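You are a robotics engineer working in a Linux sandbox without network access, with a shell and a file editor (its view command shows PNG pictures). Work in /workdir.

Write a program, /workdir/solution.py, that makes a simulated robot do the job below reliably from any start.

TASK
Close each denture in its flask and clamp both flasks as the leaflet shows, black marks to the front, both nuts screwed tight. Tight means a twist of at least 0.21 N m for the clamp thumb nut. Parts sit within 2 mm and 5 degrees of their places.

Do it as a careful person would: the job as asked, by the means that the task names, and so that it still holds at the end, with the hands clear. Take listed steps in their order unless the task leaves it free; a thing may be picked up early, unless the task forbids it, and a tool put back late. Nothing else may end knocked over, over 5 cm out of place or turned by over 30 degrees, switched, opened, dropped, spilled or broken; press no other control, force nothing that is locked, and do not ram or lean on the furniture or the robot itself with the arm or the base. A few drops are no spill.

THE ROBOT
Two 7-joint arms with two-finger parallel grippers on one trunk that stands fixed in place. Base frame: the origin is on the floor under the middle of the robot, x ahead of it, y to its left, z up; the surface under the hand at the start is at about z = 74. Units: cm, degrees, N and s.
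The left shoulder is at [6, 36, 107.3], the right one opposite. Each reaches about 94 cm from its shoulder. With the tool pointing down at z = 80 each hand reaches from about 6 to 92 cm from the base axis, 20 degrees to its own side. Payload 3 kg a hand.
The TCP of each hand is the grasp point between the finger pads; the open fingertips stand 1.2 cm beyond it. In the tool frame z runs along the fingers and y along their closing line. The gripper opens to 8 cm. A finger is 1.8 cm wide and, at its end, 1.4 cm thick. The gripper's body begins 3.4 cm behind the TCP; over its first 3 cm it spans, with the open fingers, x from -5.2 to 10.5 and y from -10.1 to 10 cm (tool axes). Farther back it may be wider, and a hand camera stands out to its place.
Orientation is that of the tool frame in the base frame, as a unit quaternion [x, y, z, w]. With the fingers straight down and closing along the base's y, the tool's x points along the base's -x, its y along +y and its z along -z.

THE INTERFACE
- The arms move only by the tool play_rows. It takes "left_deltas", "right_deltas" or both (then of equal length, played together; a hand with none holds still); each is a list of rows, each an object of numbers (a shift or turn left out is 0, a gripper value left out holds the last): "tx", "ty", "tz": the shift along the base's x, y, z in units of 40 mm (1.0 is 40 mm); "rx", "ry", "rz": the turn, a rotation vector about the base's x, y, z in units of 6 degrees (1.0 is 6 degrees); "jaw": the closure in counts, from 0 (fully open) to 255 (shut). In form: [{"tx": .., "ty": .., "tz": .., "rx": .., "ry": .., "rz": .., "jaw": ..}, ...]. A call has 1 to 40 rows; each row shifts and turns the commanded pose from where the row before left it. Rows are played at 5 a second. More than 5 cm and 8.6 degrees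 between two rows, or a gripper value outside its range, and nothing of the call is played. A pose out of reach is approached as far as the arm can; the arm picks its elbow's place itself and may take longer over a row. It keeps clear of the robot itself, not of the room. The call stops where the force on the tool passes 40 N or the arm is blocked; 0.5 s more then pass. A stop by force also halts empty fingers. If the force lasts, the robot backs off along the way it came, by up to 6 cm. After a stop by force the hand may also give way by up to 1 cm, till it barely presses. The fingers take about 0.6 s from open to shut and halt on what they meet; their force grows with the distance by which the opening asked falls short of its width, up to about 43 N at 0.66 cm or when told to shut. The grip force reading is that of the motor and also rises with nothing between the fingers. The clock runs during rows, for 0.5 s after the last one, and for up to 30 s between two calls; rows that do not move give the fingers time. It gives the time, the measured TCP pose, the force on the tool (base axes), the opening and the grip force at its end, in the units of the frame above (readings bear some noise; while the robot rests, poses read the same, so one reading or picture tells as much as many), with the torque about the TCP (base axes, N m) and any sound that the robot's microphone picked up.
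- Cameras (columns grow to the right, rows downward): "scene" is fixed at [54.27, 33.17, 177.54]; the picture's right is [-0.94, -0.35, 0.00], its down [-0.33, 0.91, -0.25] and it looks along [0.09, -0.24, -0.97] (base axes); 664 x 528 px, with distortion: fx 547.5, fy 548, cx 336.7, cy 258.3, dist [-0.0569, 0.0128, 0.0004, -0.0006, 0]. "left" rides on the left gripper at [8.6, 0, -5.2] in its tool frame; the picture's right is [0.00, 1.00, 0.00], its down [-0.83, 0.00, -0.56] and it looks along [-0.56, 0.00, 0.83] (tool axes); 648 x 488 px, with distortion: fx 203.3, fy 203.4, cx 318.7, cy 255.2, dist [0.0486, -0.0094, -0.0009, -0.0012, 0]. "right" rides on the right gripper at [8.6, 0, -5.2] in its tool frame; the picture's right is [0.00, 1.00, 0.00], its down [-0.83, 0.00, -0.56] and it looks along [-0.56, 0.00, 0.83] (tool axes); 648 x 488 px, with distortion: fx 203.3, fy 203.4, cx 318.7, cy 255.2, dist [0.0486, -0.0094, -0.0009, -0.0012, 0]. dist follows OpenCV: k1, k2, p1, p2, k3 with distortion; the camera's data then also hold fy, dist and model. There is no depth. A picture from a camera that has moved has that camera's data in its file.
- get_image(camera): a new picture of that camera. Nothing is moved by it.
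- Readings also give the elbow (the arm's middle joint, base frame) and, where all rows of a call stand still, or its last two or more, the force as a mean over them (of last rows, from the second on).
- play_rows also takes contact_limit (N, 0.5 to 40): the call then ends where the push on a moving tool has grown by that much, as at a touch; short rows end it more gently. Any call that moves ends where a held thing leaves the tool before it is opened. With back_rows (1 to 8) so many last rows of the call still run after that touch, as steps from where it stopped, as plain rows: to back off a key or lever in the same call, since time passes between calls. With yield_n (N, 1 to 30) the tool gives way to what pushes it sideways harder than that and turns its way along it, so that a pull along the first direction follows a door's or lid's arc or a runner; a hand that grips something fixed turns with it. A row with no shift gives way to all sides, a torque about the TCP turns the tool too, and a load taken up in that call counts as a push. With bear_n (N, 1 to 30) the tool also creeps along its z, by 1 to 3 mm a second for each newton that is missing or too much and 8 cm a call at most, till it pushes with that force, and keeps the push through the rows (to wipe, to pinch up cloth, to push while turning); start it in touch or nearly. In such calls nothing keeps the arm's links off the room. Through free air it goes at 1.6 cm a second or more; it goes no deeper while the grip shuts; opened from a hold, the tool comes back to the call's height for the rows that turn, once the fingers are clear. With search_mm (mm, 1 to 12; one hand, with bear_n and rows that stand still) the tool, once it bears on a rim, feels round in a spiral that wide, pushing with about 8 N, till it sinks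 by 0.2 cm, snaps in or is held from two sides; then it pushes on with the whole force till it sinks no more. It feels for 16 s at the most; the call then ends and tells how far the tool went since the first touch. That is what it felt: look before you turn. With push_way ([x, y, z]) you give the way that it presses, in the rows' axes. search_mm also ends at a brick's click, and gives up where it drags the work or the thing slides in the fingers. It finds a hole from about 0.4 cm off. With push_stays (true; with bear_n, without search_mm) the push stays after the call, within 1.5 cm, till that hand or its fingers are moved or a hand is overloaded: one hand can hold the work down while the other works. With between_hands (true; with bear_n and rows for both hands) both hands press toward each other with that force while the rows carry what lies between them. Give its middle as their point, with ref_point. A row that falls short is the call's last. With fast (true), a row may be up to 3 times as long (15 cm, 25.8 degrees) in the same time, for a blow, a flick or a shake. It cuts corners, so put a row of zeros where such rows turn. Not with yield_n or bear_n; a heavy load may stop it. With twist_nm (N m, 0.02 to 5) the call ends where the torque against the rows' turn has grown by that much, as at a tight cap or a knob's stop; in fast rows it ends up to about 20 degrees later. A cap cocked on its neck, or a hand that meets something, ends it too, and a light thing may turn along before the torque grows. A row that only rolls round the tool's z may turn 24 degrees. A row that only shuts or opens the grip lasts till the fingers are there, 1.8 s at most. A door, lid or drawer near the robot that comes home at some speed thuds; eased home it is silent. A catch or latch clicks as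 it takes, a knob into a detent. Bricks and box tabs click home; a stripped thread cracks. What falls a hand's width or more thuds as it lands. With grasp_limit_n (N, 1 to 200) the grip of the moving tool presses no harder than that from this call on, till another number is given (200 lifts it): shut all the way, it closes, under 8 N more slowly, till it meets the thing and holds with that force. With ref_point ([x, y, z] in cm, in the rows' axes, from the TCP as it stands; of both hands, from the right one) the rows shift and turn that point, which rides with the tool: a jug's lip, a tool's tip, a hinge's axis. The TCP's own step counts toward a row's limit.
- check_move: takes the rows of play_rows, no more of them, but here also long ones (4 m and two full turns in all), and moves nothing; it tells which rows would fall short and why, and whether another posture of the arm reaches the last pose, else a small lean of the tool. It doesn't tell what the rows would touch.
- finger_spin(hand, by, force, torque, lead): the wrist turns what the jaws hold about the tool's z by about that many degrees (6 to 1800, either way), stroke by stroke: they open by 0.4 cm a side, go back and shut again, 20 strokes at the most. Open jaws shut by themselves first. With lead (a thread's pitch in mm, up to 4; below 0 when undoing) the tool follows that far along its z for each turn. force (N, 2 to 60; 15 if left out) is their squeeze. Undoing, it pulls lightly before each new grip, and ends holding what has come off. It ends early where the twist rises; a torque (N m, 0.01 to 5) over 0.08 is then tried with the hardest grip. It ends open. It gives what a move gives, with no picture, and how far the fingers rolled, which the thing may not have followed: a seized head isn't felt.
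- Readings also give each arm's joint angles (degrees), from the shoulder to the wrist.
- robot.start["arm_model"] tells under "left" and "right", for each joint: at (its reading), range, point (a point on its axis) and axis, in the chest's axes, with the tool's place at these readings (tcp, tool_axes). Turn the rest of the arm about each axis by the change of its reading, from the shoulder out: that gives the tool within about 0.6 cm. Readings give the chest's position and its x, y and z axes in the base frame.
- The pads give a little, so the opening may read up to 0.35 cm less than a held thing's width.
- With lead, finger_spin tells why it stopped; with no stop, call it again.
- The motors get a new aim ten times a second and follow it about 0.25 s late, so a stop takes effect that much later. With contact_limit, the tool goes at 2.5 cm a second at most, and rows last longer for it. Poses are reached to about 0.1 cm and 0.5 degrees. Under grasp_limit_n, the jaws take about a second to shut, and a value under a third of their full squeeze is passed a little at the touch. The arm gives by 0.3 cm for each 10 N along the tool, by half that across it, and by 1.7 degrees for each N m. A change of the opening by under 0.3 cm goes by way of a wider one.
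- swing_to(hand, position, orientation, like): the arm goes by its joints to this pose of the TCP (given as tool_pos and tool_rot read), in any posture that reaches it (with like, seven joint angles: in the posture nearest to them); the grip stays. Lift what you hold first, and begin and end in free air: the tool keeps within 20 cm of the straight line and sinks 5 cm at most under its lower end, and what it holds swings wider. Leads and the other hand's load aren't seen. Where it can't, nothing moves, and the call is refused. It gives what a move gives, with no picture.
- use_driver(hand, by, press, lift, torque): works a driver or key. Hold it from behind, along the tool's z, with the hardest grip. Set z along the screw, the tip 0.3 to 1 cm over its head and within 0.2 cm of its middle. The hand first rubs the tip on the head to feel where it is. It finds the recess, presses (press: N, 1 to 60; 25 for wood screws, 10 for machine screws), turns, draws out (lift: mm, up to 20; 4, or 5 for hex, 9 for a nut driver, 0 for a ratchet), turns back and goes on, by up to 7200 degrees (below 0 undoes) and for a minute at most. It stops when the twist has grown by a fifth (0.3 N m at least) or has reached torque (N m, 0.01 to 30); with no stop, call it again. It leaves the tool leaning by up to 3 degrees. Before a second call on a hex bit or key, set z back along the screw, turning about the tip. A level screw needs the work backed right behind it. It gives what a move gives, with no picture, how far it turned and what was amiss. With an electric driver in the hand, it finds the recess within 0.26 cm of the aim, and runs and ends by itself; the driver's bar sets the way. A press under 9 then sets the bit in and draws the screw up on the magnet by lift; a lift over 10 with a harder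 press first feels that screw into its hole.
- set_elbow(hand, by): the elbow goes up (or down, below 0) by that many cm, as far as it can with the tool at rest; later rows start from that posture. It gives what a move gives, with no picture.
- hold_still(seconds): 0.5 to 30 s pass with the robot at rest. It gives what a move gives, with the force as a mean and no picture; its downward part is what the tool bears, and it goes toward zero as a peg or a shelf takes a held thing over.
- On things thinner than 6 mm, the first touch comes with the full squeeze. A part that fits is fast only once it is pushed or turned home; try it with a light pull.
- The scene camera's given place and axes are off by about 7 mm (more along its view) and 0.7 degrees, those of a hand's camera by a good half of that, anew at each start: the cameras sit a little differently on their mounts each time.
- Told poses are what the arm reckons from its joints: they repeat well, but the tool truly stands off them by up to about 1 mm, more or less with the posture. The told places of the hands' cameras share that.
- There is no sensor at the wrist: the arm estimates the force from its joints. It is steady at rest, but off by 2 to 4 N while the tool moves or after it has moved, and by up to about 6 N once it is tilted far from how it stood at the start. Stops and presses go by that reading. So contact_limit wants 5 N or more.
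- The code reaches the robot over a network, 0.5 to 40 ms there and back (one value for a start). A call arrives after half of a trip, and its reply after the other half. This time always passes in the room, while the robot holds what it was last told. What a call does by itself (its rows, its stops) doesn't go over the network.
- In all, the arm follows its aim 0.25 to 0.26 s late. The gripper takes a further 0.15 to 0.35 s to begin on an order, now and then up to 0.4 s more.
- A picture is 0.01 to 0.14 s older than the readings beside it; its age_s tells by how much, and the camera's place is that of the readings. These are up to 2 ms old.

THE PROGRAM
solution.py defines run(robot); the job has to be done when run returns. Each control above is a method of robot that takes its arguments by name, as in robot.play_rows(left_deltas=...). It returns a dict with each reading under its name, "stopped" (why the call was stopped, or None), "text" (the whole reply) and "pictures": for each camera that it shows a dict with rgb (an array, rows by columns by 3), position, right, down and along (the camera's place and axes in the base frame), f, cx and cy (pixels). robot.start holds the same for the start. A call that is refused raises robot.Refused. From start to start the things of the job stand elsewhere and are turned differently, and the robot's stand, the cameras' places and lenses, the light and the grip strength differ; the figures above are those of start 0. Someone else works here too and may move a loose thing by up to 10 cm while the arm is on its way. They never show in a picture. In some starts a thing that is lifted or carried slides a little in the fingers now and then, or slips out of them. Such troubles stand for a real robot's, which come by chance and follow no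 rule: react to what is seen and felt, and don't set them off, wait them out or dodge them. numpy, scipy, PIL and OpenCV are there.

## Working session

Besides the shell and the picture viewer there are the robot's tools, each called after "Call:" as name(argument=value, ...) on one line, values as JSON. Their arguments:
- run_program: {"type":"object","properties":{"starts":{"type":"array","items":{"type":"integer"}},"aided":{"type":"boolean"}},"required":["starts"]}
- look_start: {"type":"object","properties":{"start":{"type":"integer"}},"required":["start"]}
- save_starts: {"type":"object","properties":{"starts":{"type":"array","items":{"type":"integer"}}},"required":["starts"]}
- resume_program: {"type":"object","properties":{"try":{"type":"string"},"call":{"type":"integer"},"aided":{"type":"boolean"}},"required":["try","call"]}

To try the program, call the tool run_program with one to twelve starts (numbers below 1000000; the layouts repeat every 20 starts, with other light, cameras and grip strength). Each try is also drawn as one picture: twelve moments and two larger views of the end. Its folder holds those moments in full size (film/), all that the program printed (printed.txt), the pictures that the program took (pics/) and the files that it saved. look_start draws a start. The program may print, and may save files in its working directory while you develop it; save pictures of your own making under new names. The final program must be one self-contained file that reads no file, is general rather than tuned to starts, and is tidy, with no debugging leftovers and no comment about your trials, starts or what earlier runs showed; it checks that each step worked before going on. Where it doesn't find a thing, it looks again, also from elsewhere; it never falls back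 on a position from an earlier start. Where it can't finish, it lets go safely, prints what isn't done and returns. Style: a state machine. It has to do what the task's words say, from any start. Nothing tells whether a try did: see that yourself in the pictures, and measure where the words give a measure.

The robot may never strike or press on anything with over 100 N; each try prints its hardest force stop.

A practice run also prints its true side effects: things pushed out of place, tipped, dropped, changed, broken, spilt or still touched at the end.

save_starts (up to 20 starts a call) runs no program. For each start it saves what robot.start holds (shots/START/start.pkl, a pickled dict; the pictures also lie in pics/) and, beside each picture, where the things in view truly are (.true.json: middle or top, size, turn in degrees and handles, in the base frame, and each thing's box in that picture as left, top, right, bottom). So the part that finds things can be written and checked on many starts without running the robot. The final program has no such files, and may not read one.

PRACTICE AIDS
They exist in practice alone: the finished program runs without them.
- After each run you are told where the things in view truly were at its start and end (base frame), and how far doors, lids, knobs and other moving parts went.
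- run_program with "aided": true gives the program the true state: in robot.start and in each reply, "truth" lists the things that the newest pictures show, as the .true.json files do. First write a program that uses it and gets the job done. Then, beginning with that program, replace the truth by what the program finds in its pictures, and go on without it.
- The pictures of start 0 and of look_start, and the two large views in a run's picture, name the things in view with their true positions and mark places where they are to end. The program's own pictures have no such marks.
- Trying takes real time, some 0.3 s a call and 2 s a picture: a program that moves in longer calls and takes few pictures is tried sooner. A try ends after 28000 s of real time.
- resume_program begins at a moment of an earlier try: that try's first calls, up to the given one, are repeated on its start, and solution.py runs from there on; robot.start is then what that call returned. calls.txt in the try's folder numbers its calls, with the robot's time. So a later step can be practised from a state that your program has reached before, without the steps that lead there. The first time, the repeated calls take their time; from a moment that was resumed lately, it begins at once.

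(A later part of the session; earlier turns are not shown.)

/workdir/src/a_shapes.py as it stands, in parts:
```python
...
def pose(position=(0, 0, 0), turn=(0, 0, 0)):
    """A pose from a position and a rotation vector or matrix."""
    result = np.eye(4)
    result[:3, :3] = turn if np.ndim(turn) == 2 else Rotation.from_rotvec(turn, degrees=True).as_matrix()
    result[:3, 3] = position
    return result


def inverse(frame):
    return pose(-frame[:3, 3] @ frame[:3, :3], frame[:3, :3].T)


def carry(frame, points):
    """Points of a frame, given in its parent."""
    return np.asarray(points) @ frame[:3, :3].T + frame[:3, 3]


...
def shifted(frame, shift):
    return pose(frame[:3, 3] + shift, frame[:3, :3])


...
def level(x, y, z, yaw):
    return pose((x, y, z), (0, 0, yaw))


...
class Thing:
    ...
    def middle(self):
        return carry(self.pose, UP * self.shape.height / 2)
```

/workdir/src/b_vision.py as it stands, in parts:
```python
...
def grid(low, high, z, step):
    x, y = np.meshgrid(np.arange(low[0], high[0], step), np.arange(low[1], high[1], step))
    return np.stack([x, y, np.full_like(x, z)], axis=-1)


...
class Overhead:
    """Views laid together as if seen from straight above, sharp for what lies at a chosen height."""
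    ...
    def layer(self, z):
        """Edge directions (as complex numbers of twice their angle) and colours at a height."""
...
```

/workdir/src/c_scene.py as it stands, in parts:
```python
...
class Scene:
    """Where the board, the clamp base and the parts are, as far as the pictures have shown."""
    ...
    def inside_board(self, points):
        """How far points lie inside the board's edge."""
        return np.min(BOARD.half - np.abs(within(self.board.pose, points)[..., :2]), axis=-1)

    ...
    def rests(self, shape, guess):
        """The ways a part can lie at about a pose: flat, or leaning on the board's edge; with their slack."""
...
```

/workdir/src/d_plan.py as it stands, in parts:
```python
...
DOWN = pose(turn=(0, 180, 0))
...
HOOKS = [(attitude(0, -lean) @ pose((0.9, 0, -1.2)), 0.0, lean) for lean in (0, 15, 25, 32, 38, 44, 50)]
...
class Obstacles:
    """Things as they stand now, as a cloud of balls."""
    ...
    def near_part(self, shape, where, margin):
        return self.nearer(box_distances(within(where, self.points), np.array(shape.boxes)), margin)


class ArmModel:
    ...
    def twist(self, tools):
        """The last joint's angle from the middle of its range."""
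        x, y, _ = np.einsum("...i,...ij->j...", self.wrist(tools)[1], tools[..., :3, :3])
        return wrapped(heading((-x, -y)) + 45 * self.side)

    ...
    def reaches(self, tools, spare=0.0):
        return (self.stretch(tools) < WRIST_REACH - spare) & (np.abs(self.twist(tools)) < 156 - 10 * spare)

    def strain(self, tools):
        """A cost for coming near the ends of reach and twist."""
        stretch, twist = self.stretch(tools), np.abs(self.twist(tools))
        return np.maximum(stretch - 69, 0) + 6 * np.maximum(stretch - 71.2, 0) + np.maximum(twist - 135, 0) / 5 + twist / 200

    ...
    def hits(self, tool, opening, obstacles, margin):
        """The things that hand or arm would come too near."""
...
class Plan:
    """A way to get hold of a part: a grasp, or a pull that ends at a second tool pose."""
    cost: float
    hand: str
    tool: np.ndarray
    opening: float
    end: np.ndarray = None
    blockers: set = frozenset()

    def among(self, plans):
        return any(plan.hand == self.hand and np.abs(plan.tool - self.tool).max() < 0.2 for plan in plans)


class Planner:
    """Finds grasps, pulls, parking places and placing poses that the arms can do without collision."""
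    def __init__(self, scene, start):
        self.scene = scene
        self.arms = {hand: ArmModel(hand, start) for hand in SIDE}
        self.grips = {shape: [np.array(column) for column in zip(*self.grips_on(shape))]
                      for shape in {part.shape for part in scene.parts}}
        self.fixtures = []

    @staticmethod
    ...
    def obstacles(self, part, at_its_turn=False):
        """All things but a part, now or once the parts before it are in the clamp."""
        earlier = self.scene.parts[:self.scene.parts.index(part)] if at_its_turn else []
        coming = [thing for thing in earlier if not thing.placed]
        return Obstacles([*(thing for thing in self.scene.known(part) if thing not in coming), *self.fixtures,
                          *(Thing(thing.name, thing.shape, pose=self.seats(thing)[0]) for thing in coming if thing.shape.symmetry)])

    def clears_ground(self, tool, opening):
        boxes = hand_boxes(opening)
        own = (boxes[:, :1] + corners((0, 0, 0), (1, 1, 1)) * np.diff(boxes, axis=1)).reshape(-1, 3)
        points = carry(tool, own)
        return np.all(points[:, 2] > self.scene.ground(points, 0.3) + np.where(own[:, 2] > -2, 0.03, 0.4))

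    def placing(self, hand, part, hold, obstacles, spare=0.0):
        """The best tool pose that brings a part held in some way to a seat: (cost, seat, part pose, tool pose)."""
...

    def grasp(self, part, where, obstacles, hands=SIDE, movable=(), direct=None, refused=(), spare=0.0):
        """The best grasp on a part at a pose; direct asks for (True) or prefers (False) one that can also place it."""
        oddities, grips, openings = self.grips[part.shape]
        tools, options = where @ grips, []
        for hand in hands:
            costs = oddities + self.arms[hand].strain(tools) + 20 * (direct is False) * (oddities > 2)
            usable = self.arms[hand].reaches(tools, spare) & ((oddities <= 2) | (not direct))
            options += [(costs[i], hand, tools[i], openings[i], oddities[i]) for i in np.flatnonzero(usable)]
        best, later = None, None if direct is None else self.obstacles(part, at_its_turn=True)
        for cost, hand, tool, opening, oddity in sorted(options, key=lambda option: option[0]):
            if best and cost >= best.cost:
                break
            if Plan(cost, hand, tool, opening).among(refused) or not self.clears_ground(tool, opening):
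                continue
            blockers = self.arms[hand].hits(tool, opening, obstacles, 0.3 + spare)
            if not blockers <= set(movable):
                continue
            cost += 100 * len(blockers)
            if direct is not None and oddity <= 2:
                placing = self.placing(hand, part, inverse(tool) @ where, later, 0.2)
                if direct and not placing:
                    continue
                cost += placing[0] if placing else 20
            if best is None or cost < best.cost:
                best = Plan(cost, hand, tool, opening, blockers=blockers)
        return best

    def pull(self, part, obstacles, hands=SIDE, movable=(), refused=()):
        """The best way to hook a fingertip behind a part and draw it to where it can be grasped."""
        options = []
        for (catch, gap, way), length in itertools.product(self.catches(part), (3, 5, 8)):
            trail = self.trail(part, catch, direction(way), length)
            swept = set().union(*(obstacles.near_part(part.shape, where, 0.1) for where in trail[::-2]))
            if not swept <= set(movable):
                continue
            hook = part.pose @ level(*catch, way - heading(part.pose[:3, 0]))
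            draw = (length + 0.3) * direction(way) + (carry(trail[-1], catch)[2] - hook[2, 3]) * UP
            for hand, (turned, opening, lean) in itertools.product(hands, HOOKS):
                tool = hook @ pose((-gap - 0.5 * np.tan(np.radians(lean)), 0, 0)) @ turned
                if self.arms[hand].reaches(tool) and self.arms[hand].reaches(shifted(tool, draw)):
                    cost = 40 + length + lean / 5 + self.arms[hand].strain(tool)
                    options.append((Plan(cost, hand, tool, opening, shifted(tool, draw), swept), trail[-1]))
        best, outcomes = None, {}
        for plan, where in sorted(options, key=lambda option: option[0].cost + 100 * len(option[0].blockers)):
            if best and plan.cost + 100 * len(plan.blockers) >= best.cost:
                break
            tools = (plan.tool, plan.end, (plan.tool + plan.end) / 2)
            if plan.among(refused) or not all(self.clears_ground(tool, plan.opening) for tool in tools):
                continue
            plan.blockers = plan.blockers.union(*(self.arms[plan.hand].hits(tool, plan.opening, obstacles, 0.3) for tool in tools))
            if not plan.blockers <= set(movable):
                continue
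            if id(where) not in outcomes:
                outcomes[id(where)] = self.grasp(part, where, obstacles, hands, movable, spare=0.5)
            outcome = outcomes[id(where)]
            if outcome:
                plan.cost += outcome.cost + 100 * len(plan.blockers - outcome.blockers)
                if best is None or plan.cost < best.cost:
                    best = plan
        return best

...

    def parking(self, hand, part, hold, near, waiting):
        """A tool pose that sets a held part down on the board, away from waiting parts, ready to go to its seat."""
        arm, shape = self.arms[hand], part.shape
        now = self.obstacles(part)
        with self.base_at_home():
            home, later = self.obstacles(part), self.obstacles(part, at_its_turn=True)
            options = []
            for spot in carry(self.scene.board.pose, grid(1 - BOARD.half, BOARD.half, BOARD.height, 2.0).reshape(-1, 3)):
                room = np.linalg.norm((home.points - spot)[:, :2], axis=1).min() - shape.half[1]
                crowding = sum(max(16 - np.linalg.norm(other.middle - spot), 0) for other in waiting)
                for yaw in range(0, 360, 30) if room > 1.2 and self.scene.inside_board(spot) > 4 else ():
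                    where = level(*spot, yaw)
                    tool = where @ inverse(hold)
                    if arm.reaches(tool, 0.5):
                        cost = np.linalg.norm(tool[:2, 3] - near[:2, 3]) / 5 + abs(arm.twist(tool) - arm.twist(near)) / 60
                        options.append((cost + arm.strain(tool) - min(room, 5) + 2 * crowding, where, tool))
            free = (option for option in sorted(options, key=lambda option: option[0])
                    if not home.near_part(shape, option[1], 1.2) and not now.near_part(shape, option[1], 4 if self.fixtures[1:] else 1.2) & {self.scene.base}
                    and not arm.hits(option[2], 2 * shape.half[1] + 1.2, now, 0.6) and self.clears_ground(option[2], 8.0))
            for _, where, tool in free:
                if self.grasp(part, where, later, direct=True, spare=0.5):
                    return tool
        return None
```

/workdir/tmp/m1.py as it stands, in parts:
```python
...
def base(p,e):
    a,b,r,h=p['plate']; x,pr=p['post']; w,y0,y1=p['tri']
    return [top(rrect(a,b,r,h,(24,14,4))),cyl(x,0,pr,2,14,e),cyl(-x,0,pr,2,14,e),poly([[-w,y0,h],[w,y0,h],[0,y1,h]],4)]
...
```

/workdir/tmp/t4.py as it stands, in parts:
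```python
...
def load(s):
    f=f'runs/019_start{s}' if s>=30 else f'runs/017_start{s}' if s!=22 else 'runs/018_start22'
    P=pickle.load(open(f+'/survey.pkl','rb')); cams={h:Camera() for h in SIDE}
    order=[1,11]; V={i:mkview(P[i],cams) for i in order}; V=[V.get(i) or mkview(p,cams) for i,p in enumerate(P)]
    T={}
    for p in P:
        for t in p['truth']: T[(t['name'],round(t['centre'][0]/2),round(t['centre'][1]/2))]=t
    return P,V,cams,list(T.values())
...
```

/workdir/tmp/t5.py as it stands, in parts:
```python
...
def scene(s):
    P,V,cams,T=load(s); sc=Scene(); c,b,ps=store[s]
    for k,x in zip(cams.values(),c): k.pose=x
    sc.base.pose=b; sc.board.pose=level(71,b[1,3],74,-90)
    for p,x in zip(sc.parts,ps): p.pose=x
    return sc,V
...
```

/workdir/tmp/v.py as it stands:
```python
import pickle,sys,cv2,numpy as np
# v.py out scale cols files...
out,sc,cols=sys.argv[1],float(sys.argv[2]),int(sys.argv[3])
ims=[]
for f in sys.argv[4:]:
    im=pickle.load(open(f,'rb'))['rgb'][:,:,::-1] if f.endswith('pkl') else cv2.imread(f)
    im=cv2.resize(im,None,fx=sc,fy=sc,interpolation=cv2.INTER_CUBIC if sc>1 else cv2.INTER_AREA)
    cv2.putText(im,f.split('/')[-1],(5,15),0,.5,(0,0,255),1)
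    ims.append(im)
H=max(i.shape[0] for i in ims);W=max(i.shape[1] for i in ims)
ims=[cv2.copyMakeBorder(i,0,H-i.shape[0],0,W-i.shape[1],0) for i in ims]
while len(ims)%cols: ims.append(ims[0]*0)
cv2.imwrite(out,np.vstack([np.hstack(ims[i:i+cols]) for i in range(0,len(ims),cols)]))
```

```bash
cd /workdir && python3 - <<'E'
s=open('src/d_plan.py').read()
i=s.index("    def parking(")
s=s[:i]+'''    def parking(self, hand, part, hold, near, waiting):
        """A tool pose that sets a held part down on the board, away from waiting parts, ready to go to its seat."""
        arm, shape = self.arms[hand], part.shape
        now, later = self.obstacles(part), self.obstacles(part, at_its_turn=True)
        options = []
        for spot in carry(self.scene.board.pose, grid(4 - BOARD.half, BOARD.half - 3.9, BOARD.height, 2.0).reshape(-1, 3)):
            room = np.linalg.norm((now.points - spot)[:, :2], axis=1).min() - shape.half[1]
            crowding = sum(max(16 - np.linalg.norm(other.middle - spot), 0) for other in waiting)
            for yaw in range(0, 360, 30) if room > 1.2 else ():
                where = level(*spot, yaw)
                tool = where @ inverse(hold)
                if arm.reaches(tool, 0.5):
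                    cost = np.linalg.norm(tool[:2, 3] - near[:2, 3]) / 5 + abs(arm.twist(tool) - arm.twist(near)) / 60
                    options.append((cost + arm.strain(tool) - min(room, 5) + 2 * crowding, where, tool))
        for _, where, tool in sorted(options, key=lambda option: option[0]):
            free = not now.near_part(shape, where, 1.2) and not arm.hits(tool, 2 * shape.half[1] + 1.2, now, 0.6)
            if free and self.clears_ground(tool, 8.0) and self.grasp(part, where, later, direct=True, spare=0.5):
                return tool
        return None

    def stranded(self):
        """The parts that can't be grasped where they lie once the clamp is being filled."""
        return [part for part in self.scene.parts if not part.placed
                and not self.grasp(part, part.pose, self.obstacles(part, at_its_turn=True), movable=self.scene.parts)]

    def first_move(self, part, movable, direct=None):
        """The plan to begin with to get at a part: its own, or that for a part in its way."""
        movable, obstacles = movable - {part}, self.obstacles(part)
        while True:
            plan = self.grasp(part, part.pose, obstacles, movable, direct) or self.pull(part, obstacles, movable)
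            blocker = plan and next((other for other in self.scene.parts if other in plan.blockers), None)
            if not blocker:
                return plan
            plan = self.first_move(blocker, movable)
            if plan:
                return plan
            movable = movable - {blocker}
'''
s=s.replace('''    cost: float
    hand: str''','''    cost: float
    part: Thing
    hand: str''')
s=s.replace("def grasp(self, part, where, obstacles, hands=SIDE, movable=(), direct=None, refused=(), spare=0.0):","def grasp(self, part, where, obstacles, movable=(), direct=None, spare=0.0):")
s=s.replace("for hand in hands:","for hand in SIDE:").replace("itertools.product(hands, HOOKS)","itertools.product(SIDE, HOOKS)")
s=s.replace("Plan(cost, hand,","Plan(cost, part, hand,").replace("among(refused)","among(self.refused)")
s=s.replace("def pull(self, part, obstacles, hands=SIDE, movable=(), refused=()):","def pull(self, part, obstacles, movable):")
s=s.replace("self.grasp(part, where, obstacles, hands, movable, spare=0.5)","self.grasp(part, where, obstacles, movable, spare=0.5)")
s=s.replace("        self.fixtures = []\n","        self.refused = []\n").replace(" *self.fixtures,","")
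open('src/d_plan.py','w').write(s)
E
cat > tmp/t7.py <<'E'
from tmp.t4 import *
store=pickle.load(open('tmp/store.pkl','rb')); st=pickle.load(open('shots/0/start.pkl','rb'))
def desc(pl):
    if pl is None: return 'NONE'
    p=pl.part
    g=inverse(p.pose)@pl.tool; e=Rotation.from_matrix((g@inverse(DOWN))[:3,:3]).as_euler('ZXY',degrees=True).round()
    return f"{p.name} {p.middle.round(1)} {pl.cost:.0f} {pl.hand[0]} {'' if pl.end is None else 'PULL'+str((pl.end-pl.tool)[:2,3].round(1))} yrp{e} {g[:3,3].round(1)} o{pl.opening:.1f} {[b.name for b in pl.blockers]}"
def mk(s):
    sc=Scene(); c,b,ps=store[s]; sc.base.pose=b; sc.board.pose=level(71,b[1,3],74,-90)
    for p,x in zip(sc.parts,ps): p.pose=x if p.shape is not DENTURE else sc.rests(DENTURE,x)[0][0]
    return sc,Planner(sc,st)
if __name__=='__main__':
  for s in range(int(sys.argv[1]),int(sys.argv[2])):
    sc,pl=mk(s); t0=time.time()
    for it in range(40):
        todo=[p for p in sc.parts if not p.placed]
        if not todo: break
        empty=len(todo)==13
        S=pl.stranded() if empty else []
        target=(S or todo)[0]
        g=pl.first_move(target,{*todo,*[sc.base]*empty},None if S else False)
        if not g: print(s,'STUCK',target.name,target.middle); target.pose=level(60,target.middle[1]*0+45*np.sign(target.middle[1]),74,0); continue
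        p=g.part
        if g.end is not None:
            print(s,desc(g)); p.pose=g.after; continue
        hold=inverse(g.tool)@p.pose
        put=not S and p is target and pl.placing(g.hand,p,hold,pl.obstacles(p))
        if put:
            p.pose=put[1]; p.placed=True
            if g.cost>20: print(s,desc(g))
        else:
            t=pl.parking(g.hand,p,hold,g.tool,[x for x in (S or todo[:1]) if x is not p])
            if t is None: print(s,'NOPARK',desc(g)); break
            d=desc(g); p.pose=t@hold; print(s,d,'->',p.middle[:2].round(),flush=True)
    print('   t',round(time.time()-t0),it)
E
sed -i 's/                    best = plan$/                    best = plan; plan.after = where/' src/d_plan.py
(timeout 560 ./py tmp/t7.py 20 30 > tmp/o1 2>&1 &  timeout 560 ./py tmp/t7.py 30 40 > tmp/o2 2>&1; wait); cat tmp/o1 tmp/o2
```

```text
20 brass flask cover [84.2  8.7 75.3] 65 l PULL[-4.1  7.2] yrp[-132.   -0.   50.] [-3.2  0.7  2.6] o0.0 []
20 brass flask ring [85.3 32.9 75.9] 22 l  yrp[180.   0.   0.] [0.4 0.  1.8] o7.4 [] -> [82. 32.]
20 brass flask cover [74.   3.6 81.1] 23 l  yrp[ 15.  -0. -12.] [-12.3   8.2  -4.4] o7.4 []
20 black nut [ 82.2 -18.6  75.6] 21 r  yrp[160.   0.   0.] [ 0.  -0.   1.4] o4.6 [] -> [ 68. -14.]
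   t 50 16
21 black nut [82.  -6.5 75.6] 4 r  yrp[120.   0. -12.] [0.  0.  1.6] o4.6 [] -> [ 82. -21.]
21 silver flask cover [88.1 -5.8 74.9] 64 r PULL[-5.1 -1.4] yrp[107.   0.  44.] [-3.5 -0.9  2.6] o0.0 []
21 yellow spring [90.5 21.3 75.1] 108 l  yrp[-40.  -0.  30.] [0.  0.  2.2] o3.3 ['clamp base'] -> [82. 25.]
21 silver flask cover [85.5 -7.8 75.3] 28 r  yrp[  0.   0. -12.] [-2.8  0.   1.5] o7.4 [] -> [72. -7.]
21 yellow spring [73.9  2.4 88.9] 23 l  yrp[ 72.  -0. -12.] [-17.7 -18.9 -11.7] o3.3 []
21 black nut [ 82.  -13.6  75.6] 22 r  yrp[140.   0. -12.] [-0.   0.   1.6] o4.6 [] -> [ 70. -11.]
   t 30 18
22 yellow spring [85.1 -1.2 75.9] 109 r  yrp[-10.   0.  30.] [0.  0.  2.2] o3.3 ['clamp base'] -> [72. 13.]
22 brass flask cover [86.7 21.8 75.2] 27 l  yrp[180.   0. -12.] [2.8 0.  1.5] o7.4 [] -> [82. 23.]
   t 4 15
23 blue press bar [85.5 12.7 75.3] 125 l  yrp[ -0.  -4. -12.] [-2.8  1.2  1.8] o8.0 ['clamp base'] -> [82. 20.]
23 yellow spring [83.3 -3.4 75.9] 106 r  yrp[-20.   0.  22.] [0.  0.  2.1] o3.3 ['clamp base'] -> [ 66. -18.]
23 brass flask bottom [63.  -7.  75.8] 20 l  yrp[180.   0.   0.] [0.4 0.  1.7] o7.4 [] -> [62. -6.]
23 black nut [ 83.6 -11.6  75.6] 24 r  yrp[ 80.   0. -12.] [0.  0.  1.6] o4.6 [] -> [ 78. -12.]
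23 black nut [ 82.  -18.7  75.6] 21 r  yrp[140.   0.   0.] [0.  0.  1.4] o4.6 [] -> [ 68. -12.]
   t 61 18
24 brass flask cover [86.1 12.7 75.3] 108 l  yrp[-0.  0. 30.] [-0.4  0.   1.6] o7.4 ['clamp base'] -> [82. 31.]
24 silver flask ring [ 65.2 -19.5  75.8] 20 r  yrp[ 0.  0. -0.] [-0.4 -0.   1.8] o7.4 [] -> [ 64. -17.]
24 black nut [82.9 -3.7 75.6] 33 r  yrp[130.   0.  45.] [0.  0.  1.7] o4.6 [] -> [78. -7.]
24 black nut [ 84.  -18.3  75.6] 22 r  yrp[-130.    0.  -12.] [-0.   0.   1.6] o4.6 [] -> [ 70. -11.]
   t 34 17
25 brass flask cover [83.  34.3 75.3] 20 l  yrp[180.   0.   0.] [0.4 0.  1.3] o7.4 [] -> [82. 35.]
25 yellow spring [74.   2.3 88.9] 35 l  yrp[-152.   -0.   45.] [-17.2  15.3 -11.6] o3.3 []
25 black nut [82.1  0.  75.6] 36 r  yrp[70.  0. 45.] [0.  0.  1.7] o3.7 [] -> [76. -7.]
25 black nut [ 81.9 -13.5  75.6] 22 r  yrp[140.   0. -12.] [-0.  -0.   1.6] o4.6 [] -> [72. -7.]
   t 31 16
26 silver flask ring [64.6  2.1 75.8] 18 r  yrp[180.  -9.  12.] [1.6 0.7 2.6] o8.0 [] -> [ 70. -16.]
26 black nut [83.7 -4.8 75.6] 106 r  yrp[-170.    0.   22.] [-0.   0.   1.6] o4.6 ['clamp base'] -> [ 78. -14.]
26 silver flask bottom [ 54.7 -25.5  75.6] 20 l  yrp[180.   0.   0.] [0.4 0.  1.7] o7.4 [] -> [62. 18.]
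26 black nut [ 82.  -18.5  75.6] 21 r  yrp[140.   0.   0.] [0.  0.  1.4] o4.6 [] -> [ 68. -12.]
   t 58 17
27 silver flask cover [86.   7.8 75.4] 151 l PULL[-3.3  0. ] yrp[-36.  12.  -0.] [-5.8 -2.8  1.5] o8.0 ['clamp base']
27 silver flask cover [84.   8.6 75.3] 104 l  yrp[ -0.   0. -12.] [-0.4  0.   1.5] o7.4 ['clamp base'] -> [82. 22.]
27 brass flask cover [71.3 19.  75.2] 20 l  yrp[180.   0.   0.] [0.4 0.  1.3] o7.4 [] -> [68. 20.]
27 silver flask bottom [ 71.7 -10.5  75.8] 31 r  yrp[-0.  0. 30.] [2.8 0.  2. ] o7.4 [] -> [ 70. -14.]
27 blue press bar [74.   3.5 87.3] 29 l  yrp[180.   0.  22.] [ -5.8  12.  -10.5] o6.4 []
27 yellow spring [74.   9.7 88.9] 23 l  yrp[ 72.  -0. -12.] [  4.2 -19.  -11.8] o3.3 []
27 black nut [ 82.  -18.5  75.6] 21 r  yrp[150.   0.   0.] [0.  0.  1.4] o4.6 [] -> [ 68. -12.]
   t 63 18
28 brass flask cover [87.2  3.  75.1] 165 l PULL[-8.   2.1] yrp[-106.   -0.   50.] [-3.6  0.8  2.6] o0.0 ['clamp base']
28 brass flask cover [82.5  6.4 75.3] 104 l  yrp[  0.   0. -12.] [-0.4  0.   1.5] o7.4 ['clamp base'] -> [82. 27.]
28 black nut [83.3 -7.7 75.6] 104 r  yrp[140.   0. -12.] [ 0.  -0.   1.6] o4.6 ['clamp base'] -> [ 82. -17.]
28 pink denture [73.5 26.  75.6] 30 l  yrp[180.   0.  38.] [0.1 0.  2.2] o4.6 [] -> [72. 25.]
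28 yellow spring [76.8 13.9 75.9] 20 l  yrp[170.   0.   0.] [ 0.  -0.   1.9] o3.3 [] -> [68. 13.]
   t 15 18
29 yellow spring [81.4 -2.1 75.9] 105 r  yrp[100.   0. -12.] [0.  0.  2.1] o3.3 ['clamp base'] -> [62. -2.]
29 yellow spring [82.8  5.7 75.9] 105 l  yrp[-20.   0. -12.] [ 0.  -0.   2.1] o3.3 ['clamp base'] -> [64.  4.]
29 brass flask ring [89.4 31.  75.4] 28 l  yrp[  0.   0. -12.] [-2.8 -0.   2. ] o7.4 [] -> [82. 32.]
29 silver flask bottom [ 64.8 -12.9  75.7] 20 r  yrp[ 0.  0. -0.] [-0.4  0.   1.7] o7.4 [] -> [ 64. -14.]
29 black nut [ 81.9 -18.3  75.6] 21 r  yrp[150.   0.   0.] [0.  0.  1.4] o4.6 [] -> [ 68. -12.]
   t 49 18
30 yellow spring [ 83.6 -11.   75.9] 11 r  yrp[70.  0. 30.] [ 0.  -0.   2.2] o3.3 [] -> [ 68. -13.]
30 yellow spring [89.7 -8.3 75.1] 115 r  yrp[100.   0.  45.] [0.  0.  2.2] o3.3 ['clamp base'] -> [64.  7.]
   t 5 15
31 brass flask bottom [83.4 -1.3 75.8] 123 r  yrp[180.   9.  30.] [-2.8  0.   2.5] o7.4 ['clamp base'] -> [ 74. -12.]
31 silver flask bottom [ 55.7 -15.9  75.7] 22 l  yrp[180.   0.   0.] [0.4 0.  1.7] o6.5 [] -> [ 60. -12.]
31 silver flask cover [85.5 12.6 75.3] 35 l  yrp[180.  -4. -12.] [2.8 0.  1.8] o7.4 [] -> [80. 20.]
31 black nut [ 83.2 -10.8  75.6] 24 r  yrp[-40.   0. -12.] [0.  0.  1.6] o4.6 [] -> [ 76. -12.]
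31 black nut [ 82.  -18.6  75.6] 21 r  yrp[150.   0.   0.] [0.  0.  1.4] o4.6 [] -> [ 68. -12.]
   t 55 18
32 brass flask bottom [85.6 -5.2 75.8] 154 r PULL[-8.  -2.1] yrp[  6. -12.  -0.] [-4.2  3.4  2.5] o8.0 ['clamp base']
32 brass flask bottom [81.2 -8.3 75.8] 102 r  yrp[ -0.   0. -12.] [-0.4  0.   1.9] o7.4 ['clamp base'] -> [60. -8.]
32 pink denture [73.5 20.9 75.6] 34 l  yrp[ -0.  -9. -12.] [-0.1 -0.   2.1] o5.5 [] -> [76. 24.]
32 yellow spring [81.9 20.4 75.9] 21 l  yrp[-90.   0.   0.] [0.  0.  1.9] o3.3 [] -> [70. 10.]
32 black nut [ 82.5 -18.9  75.6] 22 r  yrp[ 50.   0. -12.] [0.  0.  1.6] o4.6 [] -> [ 80. -20.]
   t 45 18
33 yellow spring [84.1  0.1 75.9] 108 l  yrp[50.  0. 30.] [0.  0.  2.2] o3.3 ['clamp base'] -> [64. -1.]
33 STUCK yellow spring [94.27 33.42 75.09]
33 silver flask bottom [62.9 12.  75.8] 33 l  yrp[180.   9. -12.] [1.6 0.  2.4] o7.4 [] -> [62. 21.]
33 silver flask ring [ 57.6 -22.4  75.8] 20 r  yrp[ 0.  0. -0.] [-0.4 -0.   1.8] o7.4 [] -> [ 60. -19.]
33 blue press bar [54.5  6.8 75. ] 28 r  yrp[180.   4.   0.] [0.4 0.  1.6] o6.4 [] -> [60.  7.]
33 black nut [80.8 -4.7 75.6] 24 r  yrp[ -0.   0. -12.] [0.  0.  1.6] o4.6 [] -> [76. -7.]
33 black nut [ 82.  -13.5  75.6] 22 r  yrp[150.   0. -12.] [ 0.  -0.   1.6] o4.6 [] -> [72. -7.]
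   t 32 20
34 yellow spring [87.6  2.9 75.1] 114 l  yrp[-60.   0.  45.] [-0.  -0.   2.2] o3.3 ['clamp base'] -> [ 68. -13.]
34 silver flask bottom [61.4 12.1 75.8] 29 r  yrp[ 0. -9.  0.] [-0.4  0.   2.2] o7.4 [] -> [60. 13.]
34 silver flask cover [87.  14.2 75.1] 38 l  yrp[-0.  0. 45.] [1.6 0.  1.6] o7.4 [] -> [80. 25.]
34 blue press bar [53.6 -0.7 74.5] 70 r  yrp[0. 0. 0.] [-0.4  0.   2.1] o6.0 [] -> [60.  1.]
34 black nut [83.9 -6.5 75.6] 26 r  yrp[80.  0. 22.] [0.  0.  1.6] o4.6 [] -> [80. -9.]
34 black nut [ 82.4 -16.5  75.6] 22 r  yrp[-150.    0.    0.] [-0.  -0.   1.4] o4.6 [] -> [ 70. -11.]
   t 37 19
35 yellow spring [87.8 16.9 75.1] 8 l  yrp[-170.    0.   38.] [0.  0.  2.2] o3.3 [] -> [82. 24.]
35 pink denture [73.8 29.5 75.6] 20 l  yrp[180.   0.   0.] [0.1 0.  1.9] o5.5 [] -> [74. 32.]
35 blue press bar [73.9  3.4 87.3] 29 l  yrp[-180.   -0.   22.] [ -5.8  12.  -10.4] o6.4 []
35 black nut [ 79.9 -19.2  75.6] 20 r  yrp[150.   0.   0.] [-0.   0.   1.4] o4.6 [] -> [ 68. -12.]
   t 50 16
36 brass flask ring [84.3  7.4 75.9] 121 l  yrp[180.   9. -12.] [0.4 0.7 2.6] o8.0 ['clamp base'] -> [62. 14.]
36 pink denture [75.2 29.7 75.6] 20 l  yrp[180.   0.   0.] [0.1 0.  1.9] o5.5 [] -> [76. 32.]
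36 yellow spring [74.1  9.7 88.9] 26 l  yrp[-91.   0.  22.] [-14.4  14.6 -11.7] o3.3 []
36 black nut [83.3 -5.7 75.6] 28 r  yrp[-70.   0. -12.] [-0.2  0.4  1.5] o4.6 [] -> [ 78. -12.]
36 black nut [ 83.6 -17.8  75.6] 22 r  yrp[-110.    0.  -12.] [0.  0.  1.6] o4.6 [] -> [ 68. -12.]
   t 49 17
37 brass flask bottom [84.1  3.  75.8] 124 r  yrp[-0.  4. 45.] [2.8 0.  2.3] o7.4 ['clamp base'] -> [ 60. -19.]
37 yellow spring [88.5 10.7 75.1] 17 l  yrp[-80.   0.  38.] [-0.2  0.9  1.7] o3.3 [] -> [68. 27.]
37 pink denture [75.9 23.5 75.6] 20 l  yrp[180.   0.   0.] [0.1 0.  1.9] o5.5 [] -> [76. 25.]
37 blue press bar [74.  -1.6 87.3] 28 r  yrp[-7. -7. -1.] [ 13.1  19.2 -10.6] o6.4 []
37 yellow spring [68.  26.9 75.9] 20 l  yrp[40.  0.  0.] [0.  0.  1.9] o3.3 [] -> [60. 21.]
37 black nut [ 83.  -14.3  75.6] 23 r  yrp[160.   0. -12.] [0.  0.  1.6] o4.6 [] -> [ 82. -17.]
   t 29 18
38 yellow spring [84.1 -2.  75.9] 107 r  yrp[160.   0.  22.] [-0.   0.   2.1] o3.3 ['clamp base'] -> [ 76. -14.]
38 silver flask bottom [54.6  4.4 75.4] 22 r  yrp[-0.  0.  0.] [-0.4  0.   1.7] o6.5 [] -> [60.  4.]
38 yellow spring [74.   9.6 88.9] 24 l  yrp[ 46.  -0. -12.] [ -8.1  11.5 -11. ] o3.3 []
38 black nut [ 83.3 -12.9  75.6] 23 r  yrp[130.   0. -12.] [0.  0.  1.6] o4.6 [] -> [ 76. -12.]
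38 black nut [ 82.  -18.6  75.6] 21 r  yrp[140.   0.   0.] [0.  0.  1.4] o4.6 [] -> [ 68. -12.]
   t 58 17
39 blue press bar [62.3  5.6 75.3] 24 l  yrp[180.   0.   0.] [5.8 0.  1.3] o6.4 [] -> [60.  8.]
39 yellow spring [74.   9.7 88.9] 35 l  yrp[-146.    0.   45.] [ -6.6  15.  -11.7] o3.3 []
39 black nut [ 80.6 -21.8  75.6] 20 r  yrp[180.   0.   0.] [0.  0.  1.4] o4.6 [] -> [ 66. -16.]
   t 56 15
```

```bash
cd /workdir && cat > tmp/t8.py <<'E'
import json
for s in range(20):
    seen={}
    for c in ('scene','left','right'):
        for t in json.load(open(f'shots/{s}/pics/000_{c}.true.json'))['things']:
            seen[(t['name'],tuple(t['centre']))]=t
    by=[t for t in seen.values() if t['name']=='flask clamp base'][0]['centre'][1]
    o=[t for t in seen.values() if not any(k in t['name'] for k in('flask','denture','clamp','bar','board'))]
    e=[t for t in seen.values() if any(k in t['name'] for k in('flask','denture','clamp','bar')) and abs(t['centre'][1]-by)>26]
    print(s,by,[(t['name'][:14],round(t['centre'][1]-by),t.get('size'),t.get('foot_top_z')) for t in o if s<3 or 'shirt' not in t['name']],[(t['name'][:18],round(t['centre'][0]),round(t['centre'][1]-by),round(t['yaw'])) for t in e])
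E
./py tmp/t8.py; ./py tmp/v.py tmp/a.png .62 3 shots/{1,4,8,12,13,14}/pics/000_scene.png
```

```text
0 3.5 [('teal t-shirt', -54, None, None)] [('pink denture', 74, 28, -90), ('brass flask ring', 85, 29, -175), ('red denture', 72, -28, -136), ('silver flask ring', 56, -30, -62)]Traceback (most recent call last):
  File "/workdir/tmp/t8.py", line 7, in <module>
    by=[t for t in seen.values() if t['name']=='flask clamp base'][0]['centre'][1]
       ~~~~~~~~~~~~~~~~~~~~~~~~~~~~~~~~~~~~~~~~~~~~~~~~~~~~~~~~~~~^^^
IndexError: list index out of range
```

View /workdir/tmp/a.png

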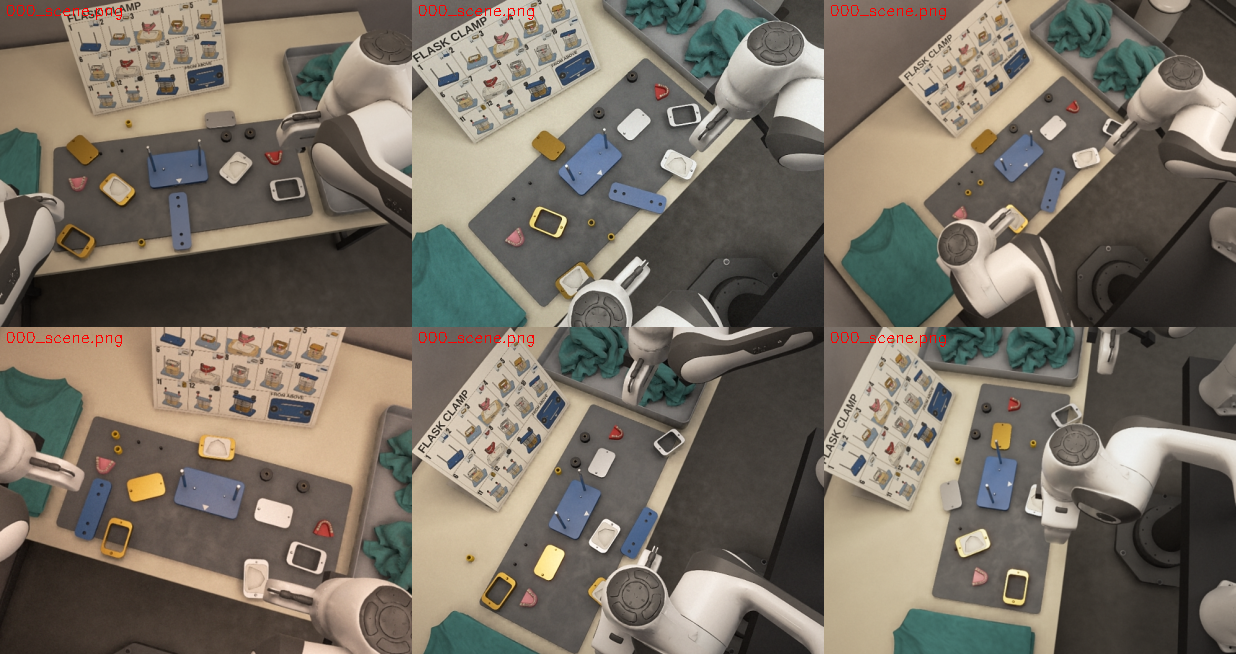

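```bash
cd /workdir && cat > tmp/t8.py <<'E'
from tmp.t7 import *
for s in range(int(sys.argv[1]),int(sys.argv[2])):
    sc,pl=mk(s)
    for p in pl.stranded():
        g=pl.first_move(p,{*sc.parts,sc.base})
        if not g or sc.base not in g.blockers: continue
        ob=pl.obstacles(sc.base); home=sc.base.pose; opts=[]
        for dx in np.arange(-14,4,1.):
            for dy in np.arange(-26,27,1.):
                for a in range(-90,91,15): opts.append((np.hypot(dx,dy)+abs(a)/10,dx,dy,a))
        res=None
        for c,dx,dy,a in sorted(opts):
            w=shifted(home,(dx,dy,0))@level(0,0,0,a)
            if sc.inside_board(w[:3,3])<3 or ob.near_part(BASE,w,.7): continue
            o2=Obstacles([Thing('',BASE,pose=w)])
            if any(pl.arms[g.hand].hits(t,g.opening,o2,1.5) for t in (g.tool,g.end) if t is not None): continue
            if g.end is not None and o2.near_part(p.shape,g.after,2): continue
            low=not any(ob.near_part(BASE,shifted(home,(dx*k,dy*k,0))@level(0,0,0,a*k),.4) for k in np.arange(.1,1,.1))
            res=(dx,dy,a,low); break
        print(s,g.part.name,res,flush=True)
E
(timeout 560 ./py tmp/t8.py 20 30 > tmp/o1 2>&1 &  timeout 560 ./py tmp/t8.py 30 40 > tmp/o2 2>&1; wait); cat tmp/o1 tmp/o2 | sed 's/np.float64//g'
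cat > tmp/t9.py <<'E'
from tmp.t5 import *
sc,V=scene(32); by=sc.base.pose[1,3]; print(by)
rows=[]
for lo,hi,zs in (((50,by-50),(95,by-30),(76,77.2,78.4,79.6)),((50,by+30),(95,by+50),(76,77.2,78.4,79.6)),((50,by+10),(95,by+30),(74.8,75.2,75.6,76))):
    ov=Overhead(V,lo,hi); rows.append(np.hstack([np.clip(ov.layer(z)[1]*90,0,255).astype(np.uint8)[:100,:225,::-1] for z in zs]))
cv2.imwrite('tmp/a.png',cv2.resize(np.vstack(rows),None,fx=1.6,fy=1.6))
E
./py tmp/t9.py
```

```text
21 yellow spring ((2.0), (-6.0), 30, True)
22 yellow spring ((-4.0), (14.0), 0, True)
23 blue press bar ((-14.0), (23.0), -30, False)
23 yellow spring ((-14.0), (23.0), -30, False)
24 brass flask cover None
26 black nut ((3.0), (7.0), -30, False)
27 silver flask cover ((3.0), (-5.0), 45, False)
28 brass flask cover ((-1.0), (-3.0), 75, False)
28 black nut ((-2.0), (5.0), -75, True)
29 yellow spring ((-8.0), (21.0), 0, False)
29 yellow spring ((-9.0), (-4.0), 60, True)
31 brass flask bottom ((0.0), (3.0), 0, True)
32 brass flask bottom ((-6.0), (5.0), 75, False)
33 yellow spring ((1.0), (6.0), -90, False)
34 yellow spring ((-4.0), (11.0), 45, True)
36 brass flask ring ((0.0), (-5.0), -60, False)
37 brass flask bottom ((-14.0), (-16.0), 15, False)
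37 yellow spring ((0.0), (-3.0), 30, False)
38 yellow spring ((2.0), (6.0), -60, False)
-6.456267631061564
```

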